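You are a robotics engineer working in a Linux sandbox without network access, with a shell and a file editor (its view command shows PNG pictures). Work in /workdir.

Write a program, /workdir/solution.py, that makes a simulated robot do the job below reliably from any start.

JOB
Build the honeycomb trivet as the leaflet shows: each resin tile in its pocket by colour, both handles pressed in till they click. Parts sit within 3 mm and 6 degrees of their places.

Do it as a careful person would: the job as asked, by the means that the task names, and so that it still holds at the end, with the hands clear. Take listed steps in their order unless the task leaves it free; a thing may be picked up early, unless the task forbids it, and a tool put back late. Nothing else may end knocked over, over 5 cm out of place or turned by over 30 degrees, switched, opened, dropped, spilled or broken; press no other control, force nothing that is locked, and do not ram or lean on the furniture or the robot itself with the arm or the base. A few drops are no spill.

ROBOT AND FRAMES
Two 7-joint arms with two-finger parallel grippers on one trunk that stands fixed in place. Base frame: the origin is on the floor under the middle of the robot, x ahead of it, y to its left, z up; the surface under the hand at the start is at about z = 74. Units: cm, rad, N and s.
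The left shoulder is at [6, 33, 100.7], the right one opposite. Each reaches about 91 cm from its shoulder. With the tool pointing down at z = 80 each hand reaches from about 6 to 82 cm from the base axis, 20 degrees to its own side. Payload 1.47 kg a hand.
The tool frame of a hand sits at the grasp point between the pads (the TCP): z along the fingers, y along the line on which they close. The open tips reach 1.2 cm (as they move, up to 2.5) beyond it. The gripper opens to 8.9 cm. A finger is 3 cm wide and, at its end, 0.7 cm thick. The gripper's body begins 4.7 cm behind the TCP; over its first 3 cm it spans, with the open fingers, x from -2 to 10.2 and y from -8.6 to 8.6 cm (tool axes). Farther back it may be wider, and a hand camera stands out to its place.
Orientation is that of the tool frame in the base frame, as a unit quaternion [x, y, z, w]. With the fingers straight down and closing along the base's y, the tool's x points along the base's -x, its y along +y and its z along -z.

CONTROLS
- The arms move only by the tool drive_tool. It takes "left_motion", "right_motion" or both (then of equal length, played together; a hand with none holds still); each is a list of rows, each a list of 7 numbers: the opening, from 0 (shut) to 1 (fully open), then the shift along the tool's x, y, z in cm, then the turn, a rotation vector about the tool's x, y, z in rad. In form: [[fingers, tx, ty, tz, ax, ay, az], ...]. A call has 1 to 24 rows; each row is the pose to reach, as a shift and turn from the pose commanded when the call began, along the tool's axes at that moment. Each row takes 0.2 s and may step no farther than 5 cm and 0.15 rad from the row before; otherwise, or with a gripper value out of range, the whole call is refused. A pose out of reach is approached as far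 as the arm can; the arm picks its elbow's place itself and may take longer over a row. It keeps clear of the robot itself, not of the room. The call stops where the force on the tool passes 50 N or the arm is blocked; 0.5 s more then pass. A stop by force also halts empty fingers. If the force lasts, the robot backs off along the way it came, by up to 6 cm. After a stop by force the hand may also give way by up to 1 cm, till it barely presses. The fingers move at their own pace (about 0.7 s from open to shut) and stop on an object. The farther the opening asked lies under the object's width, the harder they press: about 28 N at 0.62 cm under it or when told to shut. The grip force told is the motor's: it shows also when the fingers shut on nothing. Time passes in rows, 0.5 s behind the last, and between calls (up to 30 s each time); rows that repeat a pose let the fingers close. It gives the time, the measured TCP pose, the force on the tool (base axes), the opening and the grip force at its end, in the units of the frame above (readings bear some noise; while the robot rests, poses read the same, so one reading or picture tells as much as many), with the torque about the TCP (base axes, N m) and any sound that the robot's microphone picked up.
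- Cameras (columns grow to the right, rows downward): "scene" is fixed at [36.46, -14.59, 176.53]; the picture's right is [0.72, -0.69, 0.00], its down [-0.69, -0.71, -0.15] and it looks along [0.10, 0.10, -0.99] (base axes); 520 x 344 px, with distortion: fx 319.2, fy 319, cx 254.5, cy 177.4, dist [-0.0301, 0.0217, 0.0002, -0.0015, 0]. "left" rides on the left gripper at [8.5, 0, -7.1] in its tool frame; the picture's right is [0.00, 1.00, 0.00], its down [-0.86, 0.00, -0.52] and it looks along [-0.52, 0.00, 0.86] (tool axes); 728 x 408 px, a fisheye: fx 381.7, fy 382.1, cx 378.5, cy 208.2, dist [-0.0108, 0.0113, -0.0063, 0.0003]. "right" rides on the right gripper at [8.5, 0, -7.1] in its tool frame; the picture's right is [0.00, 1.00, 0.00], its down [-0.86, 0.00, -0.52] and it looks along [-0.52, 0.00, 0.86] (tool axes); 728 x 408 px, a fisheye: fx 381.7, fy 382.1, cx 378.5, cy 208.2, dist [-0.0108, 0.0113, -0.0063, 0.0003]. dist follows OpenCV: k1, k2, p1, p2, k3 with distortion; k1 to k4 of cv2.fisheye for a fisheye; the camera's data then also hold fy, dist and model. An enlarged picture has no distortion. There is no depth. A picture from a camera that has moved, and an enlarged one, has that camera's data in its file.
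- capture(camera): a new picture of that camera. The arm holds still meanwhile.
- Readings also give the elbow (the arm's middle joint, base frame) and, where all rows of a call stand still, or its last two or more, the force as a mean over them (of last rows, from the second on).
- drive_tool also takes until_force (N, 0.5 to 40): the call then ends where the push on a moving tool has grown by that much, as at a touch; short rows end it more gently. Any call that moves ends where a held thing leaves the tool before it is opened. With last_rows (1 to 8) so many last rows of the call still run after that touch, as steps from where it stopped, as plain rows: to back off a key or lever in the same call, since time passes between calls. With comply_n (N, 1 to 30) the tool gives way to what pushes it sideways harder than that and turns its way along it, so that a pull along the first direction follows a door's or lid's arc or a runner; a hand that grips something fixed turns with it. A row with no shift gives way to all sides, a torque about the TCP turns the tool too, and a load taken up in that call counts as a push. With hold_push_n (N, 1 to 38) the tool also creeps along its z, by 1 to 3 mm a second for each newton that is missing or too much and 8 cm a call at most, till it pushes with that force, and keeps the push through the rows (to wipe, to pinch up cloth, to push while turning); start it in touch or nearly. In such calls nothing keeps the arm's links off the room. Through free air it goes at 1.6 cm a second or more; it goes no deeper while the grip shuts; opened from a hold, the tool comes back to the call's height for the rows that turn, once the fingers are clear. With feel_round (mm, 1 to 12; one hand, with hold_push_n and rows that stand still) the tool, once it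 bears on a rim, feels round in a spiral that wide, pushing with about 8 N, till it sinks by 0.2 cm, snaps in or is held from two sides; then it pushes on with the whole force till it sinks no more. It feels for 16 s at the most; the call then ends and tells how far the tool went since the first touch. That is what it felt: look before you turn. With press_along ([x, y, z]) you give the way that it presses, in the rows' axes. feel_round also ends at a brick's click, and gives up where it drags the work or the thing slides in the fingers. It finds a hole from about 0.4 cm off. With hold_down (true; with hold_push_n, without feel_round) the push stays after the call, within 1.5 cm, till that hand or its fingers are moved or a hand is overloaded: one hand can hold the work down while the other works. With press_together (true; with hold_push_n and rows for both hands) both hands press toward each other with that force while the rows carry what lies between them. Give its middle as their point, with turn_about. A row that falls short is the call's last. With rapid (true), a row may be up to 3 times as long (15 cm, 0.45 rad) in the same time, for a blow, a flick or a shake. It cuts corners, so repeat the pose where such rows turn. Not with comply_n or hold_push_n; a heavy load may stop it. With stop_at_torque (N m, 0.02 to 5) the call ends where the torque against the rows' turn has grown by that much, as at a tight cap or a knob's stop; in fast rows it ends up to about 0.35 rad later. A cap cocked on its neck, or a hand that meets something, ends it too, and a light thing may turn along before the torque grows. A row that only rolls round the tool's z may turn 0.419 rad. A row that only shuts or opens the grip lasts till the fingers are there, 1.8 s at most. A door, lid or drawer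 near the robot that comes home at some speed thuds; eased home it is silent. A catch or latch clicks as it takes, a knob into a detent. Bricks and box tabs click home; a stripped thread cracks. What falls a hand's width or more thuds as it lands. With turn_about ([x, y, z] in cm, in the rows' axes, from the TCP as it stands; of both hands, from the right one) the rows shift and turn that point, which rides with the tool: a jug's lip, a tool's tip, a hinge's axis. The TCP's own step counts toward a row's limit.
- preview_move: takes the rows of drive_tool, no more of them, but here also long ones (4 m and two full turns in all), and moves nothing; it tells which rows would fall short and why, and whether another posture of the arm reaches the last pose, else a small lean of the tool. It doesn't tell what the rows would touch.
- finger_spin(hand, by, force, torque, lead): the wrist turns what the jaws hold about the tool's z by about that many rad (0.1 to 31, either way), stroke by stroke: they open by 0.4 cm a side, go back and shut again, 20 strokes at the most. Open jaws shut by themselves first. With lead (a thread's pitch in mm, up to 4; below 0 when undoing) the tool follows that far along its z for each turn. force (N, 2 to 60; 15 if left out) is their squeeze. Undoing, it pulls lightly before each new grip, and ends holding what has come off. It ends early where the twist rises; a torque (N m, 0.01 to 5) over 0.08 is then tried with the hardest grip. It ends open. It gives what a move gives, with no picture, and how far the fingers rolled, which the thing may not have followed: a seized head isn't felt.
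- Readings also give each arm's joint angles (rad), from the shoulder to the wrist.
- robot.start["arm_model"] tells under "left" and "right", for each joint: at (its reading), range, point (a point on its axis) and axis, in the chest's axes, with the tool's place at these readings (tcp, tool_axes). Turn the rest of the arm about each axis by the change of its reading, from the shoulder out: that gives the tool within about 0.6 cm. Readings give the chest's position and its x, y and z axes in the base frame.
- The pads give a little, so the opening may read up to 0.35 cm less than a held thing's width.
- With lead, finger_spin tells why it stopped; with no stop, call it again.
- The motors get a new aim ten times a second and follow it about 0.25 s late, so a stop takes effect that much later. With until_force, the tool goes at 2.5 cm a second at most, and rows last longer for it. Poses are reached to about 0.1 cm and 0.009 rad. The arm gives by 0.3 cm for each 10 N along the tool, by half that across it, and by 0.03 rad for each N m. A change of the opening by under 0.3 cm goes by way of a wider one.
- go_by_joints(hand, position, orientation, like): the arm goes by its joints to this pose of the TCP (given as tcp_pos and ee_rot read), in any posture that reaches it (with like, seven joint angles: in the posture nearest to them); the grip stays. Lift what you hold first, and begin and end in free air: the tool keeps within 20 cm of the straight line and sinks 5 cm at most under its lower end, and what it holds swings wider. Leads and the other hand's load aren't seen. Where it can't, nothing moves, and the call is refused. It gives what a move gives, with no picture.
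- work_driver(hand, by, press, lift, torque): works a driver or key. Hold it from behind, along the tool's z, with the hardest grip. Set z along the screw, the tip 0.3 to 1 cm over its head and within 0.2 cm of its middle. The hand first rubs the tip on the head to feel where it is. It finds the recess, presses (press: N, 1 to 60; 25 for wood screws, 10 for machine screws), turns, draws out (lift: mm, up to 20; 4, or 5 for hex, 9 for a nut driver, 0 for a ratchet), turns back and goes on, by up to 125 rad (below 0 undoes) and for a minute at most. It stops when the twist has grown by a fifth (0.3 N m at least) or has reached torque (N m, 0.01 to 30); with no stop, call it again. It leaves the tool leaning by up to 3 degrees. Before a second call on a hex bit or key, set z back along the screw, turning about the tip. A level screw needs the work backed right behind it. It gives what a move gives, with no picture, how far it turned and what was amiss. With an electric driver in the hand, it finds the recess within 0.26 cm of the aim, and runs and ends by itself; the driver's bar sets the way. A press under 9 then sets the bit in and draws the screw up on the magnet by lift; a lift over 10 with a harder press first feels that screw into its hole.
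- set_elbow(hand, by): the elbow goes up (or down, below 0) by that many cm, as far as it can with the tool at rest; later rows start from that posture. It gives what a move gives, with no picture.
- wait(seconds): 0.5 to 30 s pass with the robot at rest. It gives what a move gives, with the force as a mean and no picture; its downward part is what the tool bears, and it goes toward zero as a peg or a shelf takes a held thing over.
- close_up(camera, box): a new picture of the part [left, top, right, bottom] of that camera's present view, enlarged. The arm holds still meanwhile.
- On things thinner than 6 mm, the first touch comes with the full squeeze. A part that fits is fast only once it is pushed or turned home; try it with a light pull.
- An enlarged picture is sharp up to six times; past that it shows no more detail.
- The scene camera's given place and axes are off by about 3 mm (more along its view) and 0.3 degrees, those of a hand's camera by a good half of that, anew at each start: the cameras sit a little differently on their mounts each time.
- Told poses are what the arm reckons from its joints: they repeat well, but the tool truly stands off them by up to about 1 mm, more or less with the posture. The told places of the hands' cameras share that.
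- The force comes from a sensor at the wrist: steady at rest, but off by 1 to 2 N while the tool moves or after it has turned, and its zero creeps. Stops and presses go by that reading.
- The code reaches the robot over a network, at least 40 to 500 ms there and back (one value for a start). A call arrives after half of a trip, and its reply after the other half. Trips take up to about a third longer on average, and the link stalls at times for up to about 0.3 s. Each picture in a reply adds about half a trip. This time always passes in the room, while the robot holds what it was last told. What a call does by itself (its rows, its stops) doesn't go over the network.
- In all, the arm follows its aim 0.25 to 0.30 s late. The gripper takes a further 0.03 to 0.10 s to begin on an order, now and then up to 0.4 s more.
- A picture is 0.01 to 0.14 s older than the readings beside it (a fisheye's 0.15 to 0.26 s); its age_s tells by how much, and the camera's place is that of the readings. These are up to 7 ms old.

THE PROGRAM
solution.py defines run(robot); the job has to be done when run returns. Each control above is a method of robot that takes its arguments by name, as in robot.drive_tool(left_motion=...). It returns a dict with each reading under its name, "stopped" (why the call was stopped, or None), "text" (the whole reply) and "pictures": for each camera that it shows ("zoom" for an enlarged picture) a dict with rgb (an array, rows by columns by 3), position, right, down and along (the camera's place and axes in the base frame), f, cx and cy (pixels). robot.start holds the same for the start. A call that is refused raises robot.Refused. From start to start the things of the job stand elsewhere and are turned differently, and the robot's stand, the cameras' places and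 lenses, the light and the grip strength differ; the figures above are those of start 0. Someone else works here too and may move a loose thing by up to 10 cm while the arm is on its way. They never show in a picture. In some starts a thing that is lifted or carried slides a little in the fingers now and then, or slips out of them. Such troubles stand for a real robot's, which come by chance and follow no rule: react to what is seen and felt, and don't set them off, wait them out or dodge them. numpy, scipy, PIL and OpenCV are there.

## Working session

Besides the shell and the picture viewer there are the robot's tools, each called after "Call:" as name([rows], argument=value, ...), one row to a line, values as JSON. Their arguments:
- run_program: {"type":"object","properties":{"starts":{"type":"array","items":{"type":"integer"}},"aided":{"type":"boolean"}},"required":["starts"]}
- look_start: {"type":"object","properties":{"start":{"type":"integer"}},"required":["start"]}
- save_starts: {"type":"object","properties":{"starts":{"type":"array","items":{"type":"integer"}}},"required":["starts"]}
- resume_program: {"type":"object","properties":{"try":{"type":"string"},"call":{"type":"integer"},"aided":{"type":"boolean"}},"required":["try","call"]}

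Start 0 reads:
t: 0.0
left_tcp_pos: [44.94, 11.03, 103.37]
left_ee_rot: [-0.001, 1.0, 0.0, 0.0]
left_force: [0.0, 0.0, 0.0]
left_moment: [0.0, 0.0, 0.0]
left_opening: 8.88
left_grip_force: 0.1
left_joint angles: [0.476, -0.106, 0.035, 1.967, 0.003, 1.281, -2.63]
left_elbow: [7.8, 31.91, 130.4]
right_tcp_pos: [42.0, -19.7, 103.98]
right_ee_rot: [-0.002, 1.0, -0.004, 0.002]
right_force: [0.0, 0.0, 0.0]
right_moment: [0.0, 0.0, 0.0]
right_opening: 8.88
right_grip_force: 0.0
right_joint angles: [1.424, -0.541, -0.846, 2.14, -0.412, 1.4, -2.416]
right_elbow: [8.11, -45.59, 127.58]
chest position: [0.02, -0.0, 100.72]
chest axes: [[1.0, 0.0004, 0.0], [-0.0004, 1.0, 0.0], [0.0, 0.0, 1.0]]
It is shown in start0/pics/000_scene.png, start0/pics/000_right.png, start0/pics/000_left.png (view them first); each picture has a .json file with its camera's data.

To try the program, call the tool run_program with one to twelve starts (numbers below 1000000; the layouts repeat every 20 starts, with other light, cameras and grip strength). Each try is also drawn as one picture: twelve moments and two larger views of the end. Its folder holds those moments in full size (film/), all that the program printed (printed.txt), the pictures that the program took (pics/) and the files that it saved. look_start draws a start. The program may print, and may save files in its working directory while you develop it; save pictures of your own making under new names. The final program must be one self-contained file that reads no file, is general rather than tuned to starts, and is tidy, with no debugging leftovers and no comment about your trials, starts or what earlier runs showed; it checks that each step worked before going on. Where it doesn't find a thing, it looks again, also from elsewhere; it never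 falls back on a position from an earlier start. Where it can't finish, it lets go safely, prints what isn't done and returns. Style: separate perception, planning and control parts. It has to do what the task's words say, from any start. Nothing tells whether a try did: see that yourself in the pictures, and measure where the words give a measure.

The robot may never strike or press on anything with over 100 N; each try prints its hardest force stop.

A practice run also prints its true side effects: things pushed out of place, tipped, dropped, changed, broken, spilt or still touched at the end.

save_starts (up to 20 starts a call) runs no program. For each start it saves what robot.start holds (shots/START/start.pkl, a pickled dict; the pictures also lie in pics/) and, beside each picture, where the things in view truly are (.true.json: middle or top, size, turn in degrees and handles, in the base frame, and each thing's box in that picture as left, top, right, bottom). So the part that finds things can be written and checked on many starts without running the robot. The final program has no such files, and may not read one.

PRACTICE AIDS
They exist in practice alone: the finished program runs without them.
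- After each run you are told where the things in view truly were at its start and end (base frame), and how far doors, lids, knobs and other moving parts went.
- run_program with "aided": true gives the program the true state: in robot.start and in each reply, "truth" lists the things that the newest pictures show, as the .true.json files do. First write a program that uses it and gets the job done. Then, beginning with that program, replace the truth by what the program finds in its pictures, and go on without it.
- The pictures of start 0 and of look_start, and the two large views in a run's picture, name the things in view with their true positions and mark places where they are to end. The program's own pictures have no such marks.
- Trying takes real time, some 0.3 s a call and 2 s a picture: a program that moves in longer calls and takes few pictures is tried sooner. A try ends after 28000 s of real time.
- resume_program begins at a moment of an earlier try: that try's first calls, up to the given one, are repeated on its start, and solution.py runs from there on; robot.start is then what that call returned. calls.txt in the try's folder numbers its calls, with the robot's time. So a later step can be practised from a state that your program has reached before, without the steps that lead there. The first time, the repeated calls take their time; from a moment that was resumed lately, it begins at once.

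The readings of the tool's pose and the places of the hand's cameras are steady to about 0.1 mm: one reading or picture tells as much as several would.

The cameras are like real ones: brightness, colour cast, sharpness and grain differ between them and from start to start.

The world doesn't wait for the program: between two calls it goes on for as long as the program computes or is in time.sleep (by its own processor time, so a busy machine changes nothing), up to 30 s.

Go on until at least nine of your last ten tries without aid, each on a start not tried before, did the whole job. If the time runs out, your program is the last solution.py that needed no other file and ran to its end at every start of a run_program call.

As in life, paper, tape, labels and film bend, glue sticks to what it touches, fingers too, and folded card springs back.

```bash
cd /workdir; ls -laR . | head -50; cat start0/pics/*.json; nproc; python3 -V
```

```text
.:
total 16
drwxr-xr-x  4 agent agent 4096 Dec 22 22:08 .
drwxr-xr-x 22 root  root  4096 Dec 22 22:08 ..
drwxr-xr-x  2 agent agent 4096 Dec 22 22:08 pics
drwxr-xr-x  3 agent agent 4096 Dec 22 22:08 start0

./pics:
total 8
drwxr-xr-x 2 agent agent 4096 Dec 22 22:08 .
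drwxr-xr-x 4 agent agent 4096 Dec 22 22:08 ..

./start0:
total 12
drwxr-xr-x 3 agent agent 4096 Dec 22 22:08 .
drwxr-xr-x 4 agent agent 4096 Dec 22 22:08 ..
drwxr-xr-x 2 agent agent 4096 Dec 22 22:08 pics

./start0/pics:
total 996
drwxr-xr-x 2 agent agent   4096 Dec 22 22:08 .
drwxr-xr-x 3 agent agent   4096 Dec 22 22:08 ..
-rw-r--r-- 1 agent agent    271 Jan  1  1970 000_left.json
-rw-r--r-- 1 agent agent 361127 Jan  1  1970 000_left.png
-rw-r--r-- 1 agent agent    272 Jan  1  1970 000_right.json
-rw-r--r-- 1 agent agent 355523 Jan  1  1970 000_right.png
-rw-r--r-- 1 agent agent    276 Jan  1  1970 000_scene.json
-rw-r--r-- 1 agent agent 278117 Jan  1  1970 000_scene.png
{"position": [36.42, 10.93, 110.54], "right": [-0.0014, 1.0, -0.0002], "down": [0.8557, 0.0012, 0.5175], "along": [0.5175, 0.0005, -0.8557], "f": 381.7, "cx": 378.5, "cy": 208.2, "fy": 382.1, "dist": [-0.0108, 0.0113, -0.0063, 0.0003], "model": "fisheye", "age_s": 0.165}{"position": [33.45, -19.7, 111.03], "right": [-0.0046, 1.0, -0.0093], "down": [0.8536, 0.0088, 0.5208], "along": [0.5209, -0.0056, -0.8536], "f": 381.7, "cx": 378.5, "cy": 208.2, "fy": 382.1, "dist": [-0.0108, 0.0113, -0.0063, 0.0003], "model": "fisheye", "age_s": 0.203}{"position": [36.46, -14.59, 176.53], "right": [0.7205, -0.6935, 0.0], "down": [-0.6861, -0.7128, -0.1454], "along": [0.1009, 0.1048, -0.9894], "f": 319.2, "cx": 254.5, "cy": 177.4, "fy": 319.0, "dist": [-0.0301, 0.0217, 0.0002, -0.0015, 0], "model": "radial", "age_s": 0.054}2
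Python 3.13.15
```

View /workdir/start0/pics/000_scene.png

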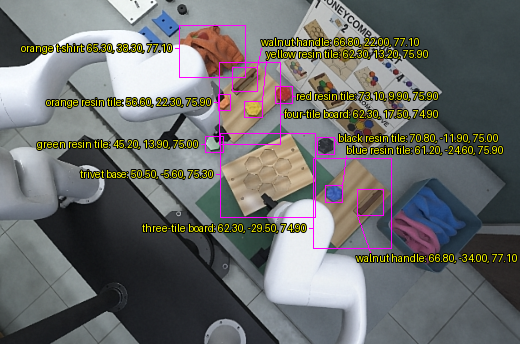

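View /workdir/start0/pics/000_right.png

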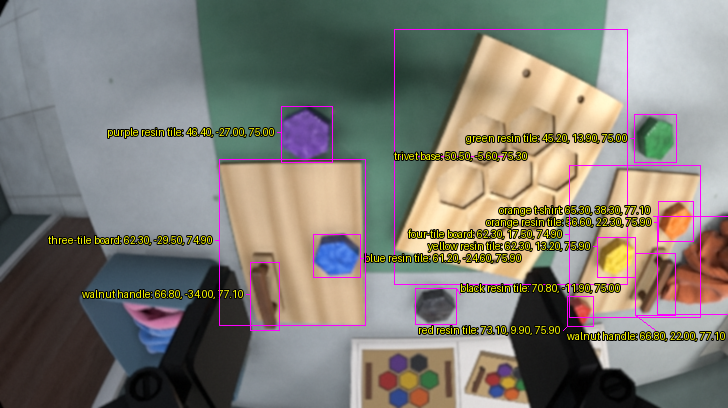

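View /workdir/start0/pics/000_left.png

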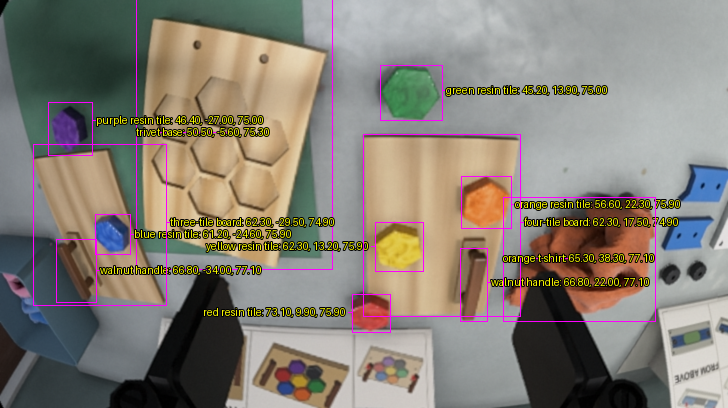

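Call:
save_starts(starts=[0,1,2,3,4,5,6,7,8,9,10,11,12,13,14,15,16,17,18,19])

```text
shots/0: start.pkl, pics/000_scene.true.json, pics/000_right.true.json, pics/000_left.true.json
shots/1: start.pkl, pics/000_scene.true.json, pics/000_right.true.json, pics/000_left.true.json
shots/2: start.pkl, pics/000_scene.true.json, pics/000_right.true.json, pics/000_left.true.json
shots/3: start.pkl, pics/000_scene.true.json, pics/000_right.true.json, pics/000_left.true.json
shots/4: start.pkl, pics/000_scene.true.json, pics/000_right.true.json, pics/000_left.true.json
shots/5: start.pkl, pics/000_scene.true.json, pics/000_right.true.json, pics/000_left.true.json
shots/6: start.pkl, pics/000_scene.true.json, pics/000_right.true.json, pics/000_left.true.json
shots/7: start.pkl, pics/000_scene.true.json, pics/000_right.true.json, pics/000_left.true.json
shots/8: start.pkl, pics/000_scene.true.json, pics/000_right.true.json, pics/000_left.true.json
shots/9: start.pkl, pics/000_scene.true.json, pics/000_right.true.json, pics/000_left.true.json
shots/10: start.pkl, pics/000_scene.true.json, pics/000_right.true.json, pics/000_left.true.json
shots/11: start.pkl, pics/000_scene.true.json, pics/000_right.true.json, pics/000_left.true.json
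shots/12: start.pkl, pics/000_scene.true.json, pics/000_right.true.json, pics/000_left.true.json
shots/13: start.pkl, pics/000_scene.true.json, pics/000_right.true.json, pics/000_left.true.json
shots/14: start.pkl, pics/000_scene.true.json, pics/000_right.true.json, pics/000_left.true.json
shots/15: start.pkl, pics/000_scene.true.json, pics/000_right.true.json, pics/000_left.true.json
shots/16: start.pkl, pics/000_scene.true.json, pics/000_right.true.json, pics/000_left.true.json
shots/17: start.pkl, pics/000_scene.true.json, pics/000_right.true.json, pics/000_left.true.json
shots/18: start.pkl, pics/000_scene.true.json, pics/000_right.true.json, pics/000_left.true.json
shots/19: start.pkl, pics/000_scene.true.json, pics/000_right.true.json, pics/000_left.true.json
```

```bash
cd /workdir; ls -R shots/0; for f in shots/0/pics/*.true.json; do echo $f; cat $f; echo; done; python3 -c "
import pickle
d=pickle.load(open('shots/0/start.pkl','rb'))
for k,v in d.items():
    if k=='pictures':
        for c,p in v.items(): print(c,{a:(b if a!='rgb' else b.shape) for a,b in p.items()})
    else: print(k,repr(v))
"
```

```text
shots/0:
pics
start.pkl

shots/0/pics:
000_left.json
000_left.png
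000_left.true.json
000_right.json
000_right.png
000_right.true.json
000_scene.json
000_scene.png
000_scene.true.json
shots/0/pics/000_left.true.json
{"time_s": 0.0, "things": [{"name": "trivet base", "centre": [50.5, -5.6, 75.3], "size": [25.0, 17.5, 2.6], "yaw": 163.0, "tilt": 0, "foot_top_z": [74.0, 76.6], "box": [136, -4, 332, 269]}, {"name": "red resin tile", "centre": [73.1, 9.9, 75.9], "size": [4.8, 5.5, 2.0], "yaw": -91.0, "tilt": 0, "foot_top_z": [74.9, 76.9], "box": [352, 294, 390, 332]}, {"name": "blue resin tile", "centre": [61.2, -24.6, 75.9], "size": [4.8, 5.5, 2.0], "yaw": 129.0, "tilt": 0, "foot_top_z": [74.9, 76.9], "box": [95, 214, 130, 254]}, {"name": "orange resin tile", "centre": [56.6, 22.3, 75.9], "size": [4.8, 5.5, 2.0], "yaw": 29.0, "tilt": 0, "foot_top_z": [74.9, 76.9], "box": [461, 176, 511, 228]}, {"name": "green resin tile", "centre": [45.2, 13.9, 75.0], "size": [4.8, 5.5, 2.0], "yaw": 176.0, "tilt": 0, "foot_top_z": [74.0, 76.0], "box": [380, 65, 442, 120]}, {"name": "black resin tile", "centre": [70.8, -11.9, 75.0], "size": [4.8, 5.5, 2.0], "yaw": 72.0, "tilt": 0, "foot_top_z": [74.0, 76.0]}, {"name": "purple resin tile", "centre": [46.4, -27.0, 75.0], "size": [4.8, 5.5, 2.0], "yaw": -98.0, "tilt": 0, "foot_top_z": [74.0, 76.0], "box": [48, 102, 92, 155]}, {"name": "yellow resin tile", "centre": [62.3, 13.2, 75.9], "size": [4.8, 5.5, 2.0], "yaw": -79.0, "tilt": 0, "foot_top_z": [74.9, 76.9], "box": [375, 222, 423, 271]}, {"name": "walnut handle", "centre": [66.8, 22.0, 77.1], "size": [1.6, 10.0, 3.8], "yaw": -90.0, "tilt": 0, "foot_top_z": [75.2, 79.0], "box": [460, 248, 487, 321]}, {"name": "walnut handle", "centre": [66.8, -34.0, 77.1], "size": [1.6, 10.0, 3.8], "yaw": -90.0, "tilt": 0, "foot_top_z": [75.2, 79.0], "box": [56, 239, 96, 302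]}, {"name": "four-tile board", "centre": [62.3, 17.5, 74.9], "size": [16.0, 25.0, 1.8], "yaw": -90.0, "tilt": 0, "foot_top_z": [74.0, 75.8], "box": [363, 134, 520, 316]}, {"name": "three-tile board", "centre": [62.3, -29.5, 74.9], "size": [16.0, 25.0, 1.8], "yaw": -90.0, "tilt": 0, "foot_top_z": [74.0, 75.8], "box": [33, 144, 166, 305]}, {"name": "orange t-shirt", "centre": [65.3, 38.3, 77.1], "corners": [[56.3, 36.4, 78.8], [72.9, 28.1, 74.2], [74.5, 43.7, 74.6], [59.1, 47.4, 74.7]], "top_z": 85.1, "own_corners": [[62.0, 37.3, 74.7], [64.9, 36.8, 74.1], [71.5, 29.9, 74.1], [62.9, 48.2, 74.2]], "lies_open": 0.21, "neck": [70.0, 41.0, 74.2], "box": [503, 197, 655, 321]}]}
shots/0/pics/000_right.true.json
{"time_s": 0.0, "things": [{"name": "trivet base", "centre": [50.5, -5.6, 75.3], "size": [25.0, 17.5, 2.6], "yaw": 163.0, "tilt": 0, "foot_top_z": [74.0, 76.6], "box": [394, 29, 627, 284]}, {"name": "red resin tile", "centre": [73.1, 9.9, 75.9], "size": [4.8, 5.5, 2.0], "yaw": -91.0, "tilt": 0, "foot_top_z": [74.9, 76.9], "box": [567, 296, 593, 326]}, {"name": "blue resin tile", "centre": [61.2, -24.6, 75.9], "size": [4.8, 5.5, 2.0], "yaw": 129.0, "tilt": 0, "foot_top_z": [74.9, 76.9], "box": [313, 234, 360, 277]}, {"name": "orange resin tile", "centre": [56.6, 22.3, 75.9], "size": [4.8, 5.5, 2.0], "yaw": 29.0, "tilt": 0, "foot_top_z": [74.9, 76.9], "box": [658, 201, 693, 241]}, {"name": "green resin tile", "centre": [45.2, 13.9, 75.0], "size": [4.8, 5.5, 2.0], "yaw": 176.0, "tilt": 0, "foot_top_z": [74.0, 76.0], "box": [634, 114, 676, 162]}, {"name": "black resin tile", "centre": [70.8, -11.9, 75.0], "size": [4.8, 5.5, 2.0], "yaw": 72.0, "tilt": 0, "foot_top_z": [74.0, 76.0], "box": [415, 288, 456, 324]}, {"name": "purple resin tile", "centre": [46.4, -27.0, 75.0], "size":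 [4.8, 5.5, 2.0], "yaw": -98.0, "tilt": 0, "foot_top_z": [74.0, 76.0], "box": [281, 106, 332, 162]}, {"name": "yellow resin tile", "centre": [62.3, 13.2, 75.9], "size": [4.8, 5.5, 2.0], "yaw": -79.0, "tilt": 0, "foot_top_z": [74.9, 76.9], "box": [597, 237, 635, 277]}, {"name": "walnut handle", "centre": [66.8, 22.0, 77.1], "size": [1.6, 10.0, 3.8], "yaw": -90.0, "tilt": 0, "foot_top_z": [75.2, 79.0], "box": [635, 253, 675, 315]}, {"name": "walnut handle", "centre": [66.8, -34.0, 77.1], "size": [1.6, 10.0, 3.8], "yaw": -90.0, "tilt": 0, "foot_top_z": [75.2, 79.0], "box": [250, 262, 279, 330]}, {"name": "four-tile board", "centre": [62.3, 17.5, 74.9], "size": [16.0, 25.0, 1.8], "yaw": -90.0, "tilt": 0, "foot_top_z": [74.0, 75.8], "box": [569, 165, 700, 317]}, {"name": "three-tile board", "centre": [62.3, -29.5, 74.9], "size": [16.0, 25.0, 1.8], "yaw": -90.0, "tilt": 0, "foot_top_z": [74.0, 75.8], "box": [219, 159, 365, 325]}, {"name": "orange t-shirt", "centre": [65.3, 38.3, 77.1], "corners": [[56.3, 36.4, 78.8], [72.9, 28.1, 74.2], [74.5, 43.7, 74.6], [59.1, 47.4, 74.7]], "top_z": 85.1, "own_corners": [[62.0, 37.3, 74.7], [64.9, 36.8, 74.1], [71.5, 29.9, 74.1], [62.9, 48.2, 74.2]], "lies_open": 0.21, "neck": [70.0, 41.0, 74.2], "box": [657, 216, 767, 314]}]}
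shots/0/pics/000_scene.true.json
{"time_s": 0.0, "things": [{"name": "trivet base", "centre": [50.5, -5.6, 75.3], "size": [25.0, 17.5, 2.6], "yaw": 163.0, "tilt": 0, "foot_top_z": [74.0, 76.6], "box": [220, 133, 315, 217]}, {"name": "red resin tile", "centre": [73.1, 9.9, 75.9], "size": [4.8, 5.5, 2.0], "yaw": -91.0, "tilt": 0, "foot_top_z": [74.9, 76.9], "box": [275, 86, 292, 103]}, {"name": "blue resin tile", "centre": [61.2, -24.6, 75.9], "size": [4.8, 5.5, 2.0], "yaw": 129.0, "tilt": 0, "foot_top_z": [74.9, 76.9], "box": [325, 185, 342, 202]}, {"name": "orange resin tile", "centre": [56.6, 22.3, 75.9], "size": [4.8, 5.5, 2.0], "yaw": 29.0, "tilt": 0, "foot_top_z": [74.9, 76.9], "box": [218, 94, 230, 110]}, {"name": "green resin tile", "centre": [45.2, 13.9, 75.0], "size": [4.8, 5.5, 2.0], "yaw": 176.0, "tilt": 0, "foot_top_z": [74.0, 76.0], "box": [205, 136, 223, 152]}, {"name": "black resin tile", "centre": [70.8, -11.9, 75.0], "size": [4.8, 5.5, 2.0], "yaw": 72.0, "tilt": 0, "foot_top_z": [74.0, 76.0], "box": [317, 137, 334, 154]}, {"name": "purple resin tile", "centre": [46.4, -27.0, 75.0], "size": [4.8, 5.5, 2.0], "yaw": -98.0, "tilt": 0, "foot_top_z": [74.0, 76.0]}, {"name": "yellow resin tile", "centre": [62.3, 13.2, 75.9], "size": [4.8, 5.5, 2.0], "yaw": -79.0, "tilt": 0, "foot_top_z": [74.9, 76.9], "box": [244, 101, 262, 117]}, {"name": "walnut handle", "centre": [66.8, 22.0, 77.1], "size": [1.6, 10.0, 3.8], "yaw": -90.0, "tilt": 0, "foot_top_z": [75.2, 79.0], "box": [232, 67, 257, 91]}, {"name": "walnut handle", "centre": [66.8, -34.0, 77.1], "size": [1.6, 10.0, 3.8], "yaw": -90.0, "tilt": 0, "foot_top_z": [75.2, 79.0], "box": [357, 189, 383, 215]}, {"name": "four-tile board", "centre": [62.3, 17.5, 74.9], "size": [16.0, 25.0, 1.8], "yaw": -90.0, "tilt": 0,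 "foot_top_z": [74.0, 75.8], "box": [219, 62, 280, 144]}, {"name": "three-tile board", "centre": [62.3, -29.5, 74.9], "size": [16.0, 25.0, 1.8], "yaw": -90.0, "tilt": 0, "foot_top_z": [74.0, 75.8], "box": [313, 158, 391, 248]}, {"name": "orange t-shirt", "centre": [65.3, 38.3, 77.1], "corners": [[56.3, 36.4, 78.8], [72.9, 28.1, 74.2], [74.5, 43.7, 74.6], [59.1, 47.4, 74.7]], "top_z": 85.1, "own_corners": [[62.0, 37.3, 74.7], [64.9, 36.8, 74.1], [71.5, 29.9, 74.1], [62.9, 48.2, 74.2]], "lies_open": 0.21, "neck": [70.0, 41.0, 74.2], "box": [179, 25, 245, 77]}]}
stopped None
text 't: 0.0\nleft_tcp_pos: [44.94, 11.03, 103.37]\nleft_ee_rot: [-0.001, 1.0, 0.0, 0.0]\nleft_force: [0.0, 0.0, 0.0]\nleft_moment: [0.0, 0.0, 0.0]\nleft_opening: 8.88\nleft_grip_force: 0.1\nleft_joint angles: [0.476, -0.106, 0.035, 1.967, 0.003, 1.281, -2.63]\nleft_elbow: [7.8, 31.91, 130.4]\nright_tcp_pos: [42.0, -19.7, 103.98]\nright_ee_rot: [-0.002, 1.0, -0.004, 0.002]\nright_force: [0.0, 0.0, 0.0]\nright_moment: [0.0, 0.0, 0.0]\nright_opening: 8.88\nright_grip_force: 0.0\nright_joint angles: [1.424, -0.541, -0.846, 2.14, -0.412, 1.4, -2.416]\nright_elbow: [8.11, -45.59, 127.58]\nchest position: [0.02, -0.0, 100.72]\nchest axes: [[1.0, 0.0004, 0.0], [-0.0004, 1.0, 0.0], [0.0, 0.0, 1.0]]'
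t 0.0
left_tcp_pos [44.94, 11.03, 103.37]
left_ee_rot [-0.001, 1.0, 0.0, 0.0]
left_force [0.0, 0.0, 0.0]
left_moment [0.0, 0.0, 0.0]
left_opening 8.88
left_grip_force 0.1
left_joint angles [0.476, -0.106, 0.035, 1.967, 0.003, 1.281, -2.63]
left_elbow [7.8, 31.91, 130.4]
right_tcp_pos [42.0, -19.7, 103.98]
right_ee_rot [-0.002, 1.0, -0.004, 0.002]
right_force [0.0, 0.0, 0.0]
right_moment [0.0, 0.0, 0.0]
right_opening 8.88
right_grip_force 0.0
right_joint angles [1.424, -0.541, -0.846, 2.14, -0.412, 1.4, -2.416]
right_elbow [8.11, -45.59, 127.58]
chest position [0.02, -0.0, 100.72]
chest axes [[1.0, 0.0004, 0.0], [-0.0004, 1.0, 0.0], [0.0, 0.0, 1.0]]
scene {'position': array([ 36.46, -14.59, 176.53]), 'right': array([ 0.7205, -0.6935,  0.    ]), 'down': array([-0.6861, -0.7128, -0.1454]), 'along': array([ 0.1009,  0.1048, -0.9894]), 'f': 319.2, 'cx': 254.5, 'cy': 177.4, 'fy': 319.0, 'dist': array([-0.0301,  0.0217,  0.0002, -0.0015,  0.    ]), 'model': 'radial', 'age_s': 0.054, 'rgb': (344, 520, 3)}
right {'position': array([ 33.45, -19.7 , 111.03]), 'right': array([-0.0046,  1.    , -0.0093]), 'down': array([0.8536, 0.0088, 0.5208]), 'along': array([ 0.5209, -0.0056, -0.8536]), 'f': 381.7, 'cx': 378.5, 'cy': 208.2, 'fy': 382.1, 'dist': array([-0.0108,  0.0113, -0.0063,  0.0003]), 'model': 'fisheye', 'age_s': 0.203, 'rgb': (408, 728, 3)}
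left {'position': array([ 36.42,  10.93, 110.54]), 'right': array([-1.4e-03,  1.0e+00, -2.0e-04]), 'down': array([0.8557, 0.0012, 0.5175]), 'along': array([ 5.175e-01,  5.000e-04, -8.557e-01]), 'f': 381.7, 'cx': 378.5, 'cy': 208.2, 'fy': 382.1, 'dist': array([-0.0108,  0.0113, -0.0063,  0.0003]), 'model': 'fisheye', 'age_s': 0.165, 'rgb': (408, 728, 3)}
arm_model {'left': {'at': [0.47647, -0.10699, 0.03543, 1.96699, 0.00401, 1.28194, -2.63039], 'range': [[-3.05433, 3.05433], [-2.02458, 2.05949], [-3.05433, 3.05433], [-0.05236, 3.15905], [-3.05433, 3.05433], [-1.65806, 3.10669], [-3.05433, 3.05433]], 'point': [[6.0, 33.0, 0.0], [6.0, 33.0, 0.0], [3.22, 34.43, 29.13], [7.77, 31.88, 29.69], [38.32, 14.72, 27.35], [38.32, 14.72, 27.35], [44.95, 11.01, 17.64]], 'axis': [[0.0, 0.0, -1.0], [0.4587, 0.8886, 0.0], [0.0948, -0.049, -0.9943], [0.4897, 0.8719, 0.0038], [-0.8361, 0.4684, 0.2854], [0.4888, 0.8724, 0.0], [0.0005, -0.0002, 1.0]], 'slides': [False, False, False, False, False, False, False], 'tcp': [44.94, 11.02, 2.66], 'tool_axes': [[-1.0, -0.0006, 0.0005], [-0.0006, 1.0, 0.0002], [-0.0005, 0.0002, -1.0]]}, 'right': {'at': [1.42489, -0.54175, -0.84701, 2.13942, -0.41242, 1.39975, -2.41501], 'range': [[-3.05433, 3.05433], [-2.02458, 2.05949], [-3.05433, 3.05433], [-0.05236, 3.15905], [-3.05433, 3.05433], [-1.65806, 3.10669], [-3.05433, 3.05433]], 'point': [[6.0, -33.0, 0.0], [6.0, -33.0, 0.0], [3.8, -47.95, 25.1], [8.13, -45.57, 26.9], [36.24, -24.55, 27.97], [36.24, -24.55, 27.97], [41.93, -19.57, 18.25]], 'axis': [[0.0, 0.0, 1.0], [-0.9894, 0.1453, 0.0], [-0.0749, -0.5102, 0.8568], [-0.5618, 0.7315, 0.3864], [0.7346, 0.6559, -0.1736], [-0.6672, 0.7448, -0.0091], [0.0035, -0.0091, -1.0]], 'slides': [False, False, False, False, False, False, False], 'tcp': [41.99, -19.71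, 3.27], 'tool_axes': [[-1.0, -0.0039, -0.0035], [-0.0038, 1.0, -0.0091], [0.0035, -0.0091, -1.0]]}}
```

```bash
cd /workdir; mkdir -p w; python3 -c "
import pickle,numpy as np,cv2
for g in range(0,20,6):
    ims=[]
    for s in range(g,g+6):
        if s<20:
            d=pickle.load(open(f'shots/{s}/start.pkl','rb'))
            im=cv2.resize(d['pictures']['scene']['rgb'][:,:,::-1].copy(),None,fx=1.5,fy=1.5,interpolation=cv2.INTER_CUBIC)
            cv2.putText(im,str(s),(10,30),0,1,(0,255,255),2)
        else: im=im*0
        ims.append(im)
    cv2.imwrite(f'w/scene{g}.png',np.vstack([np.hstack(ims[i:i+2]) for i in (0,2,4)]))
"
```

```text
(no output)
```

View /workdir/w/scene0.png

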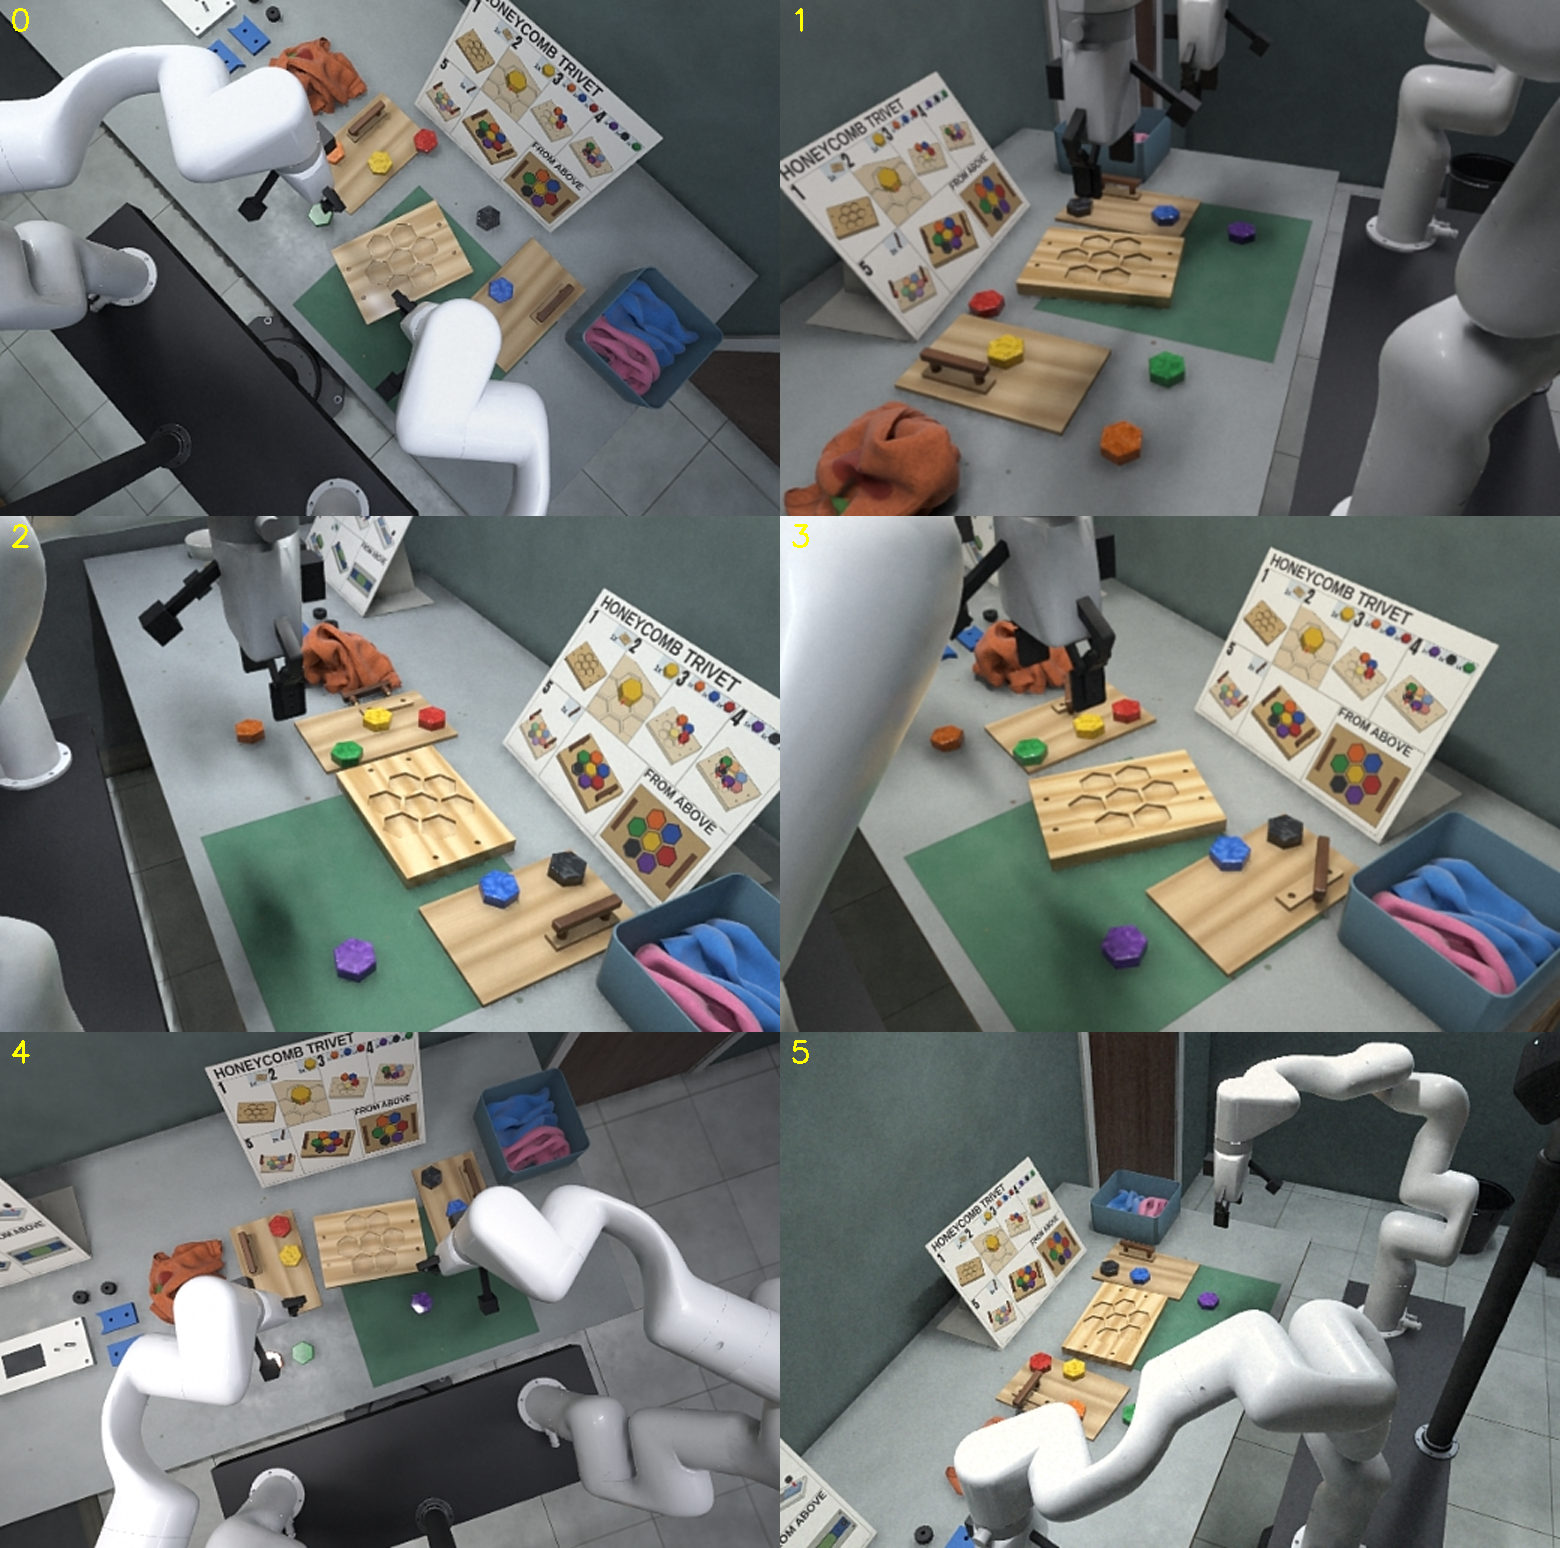

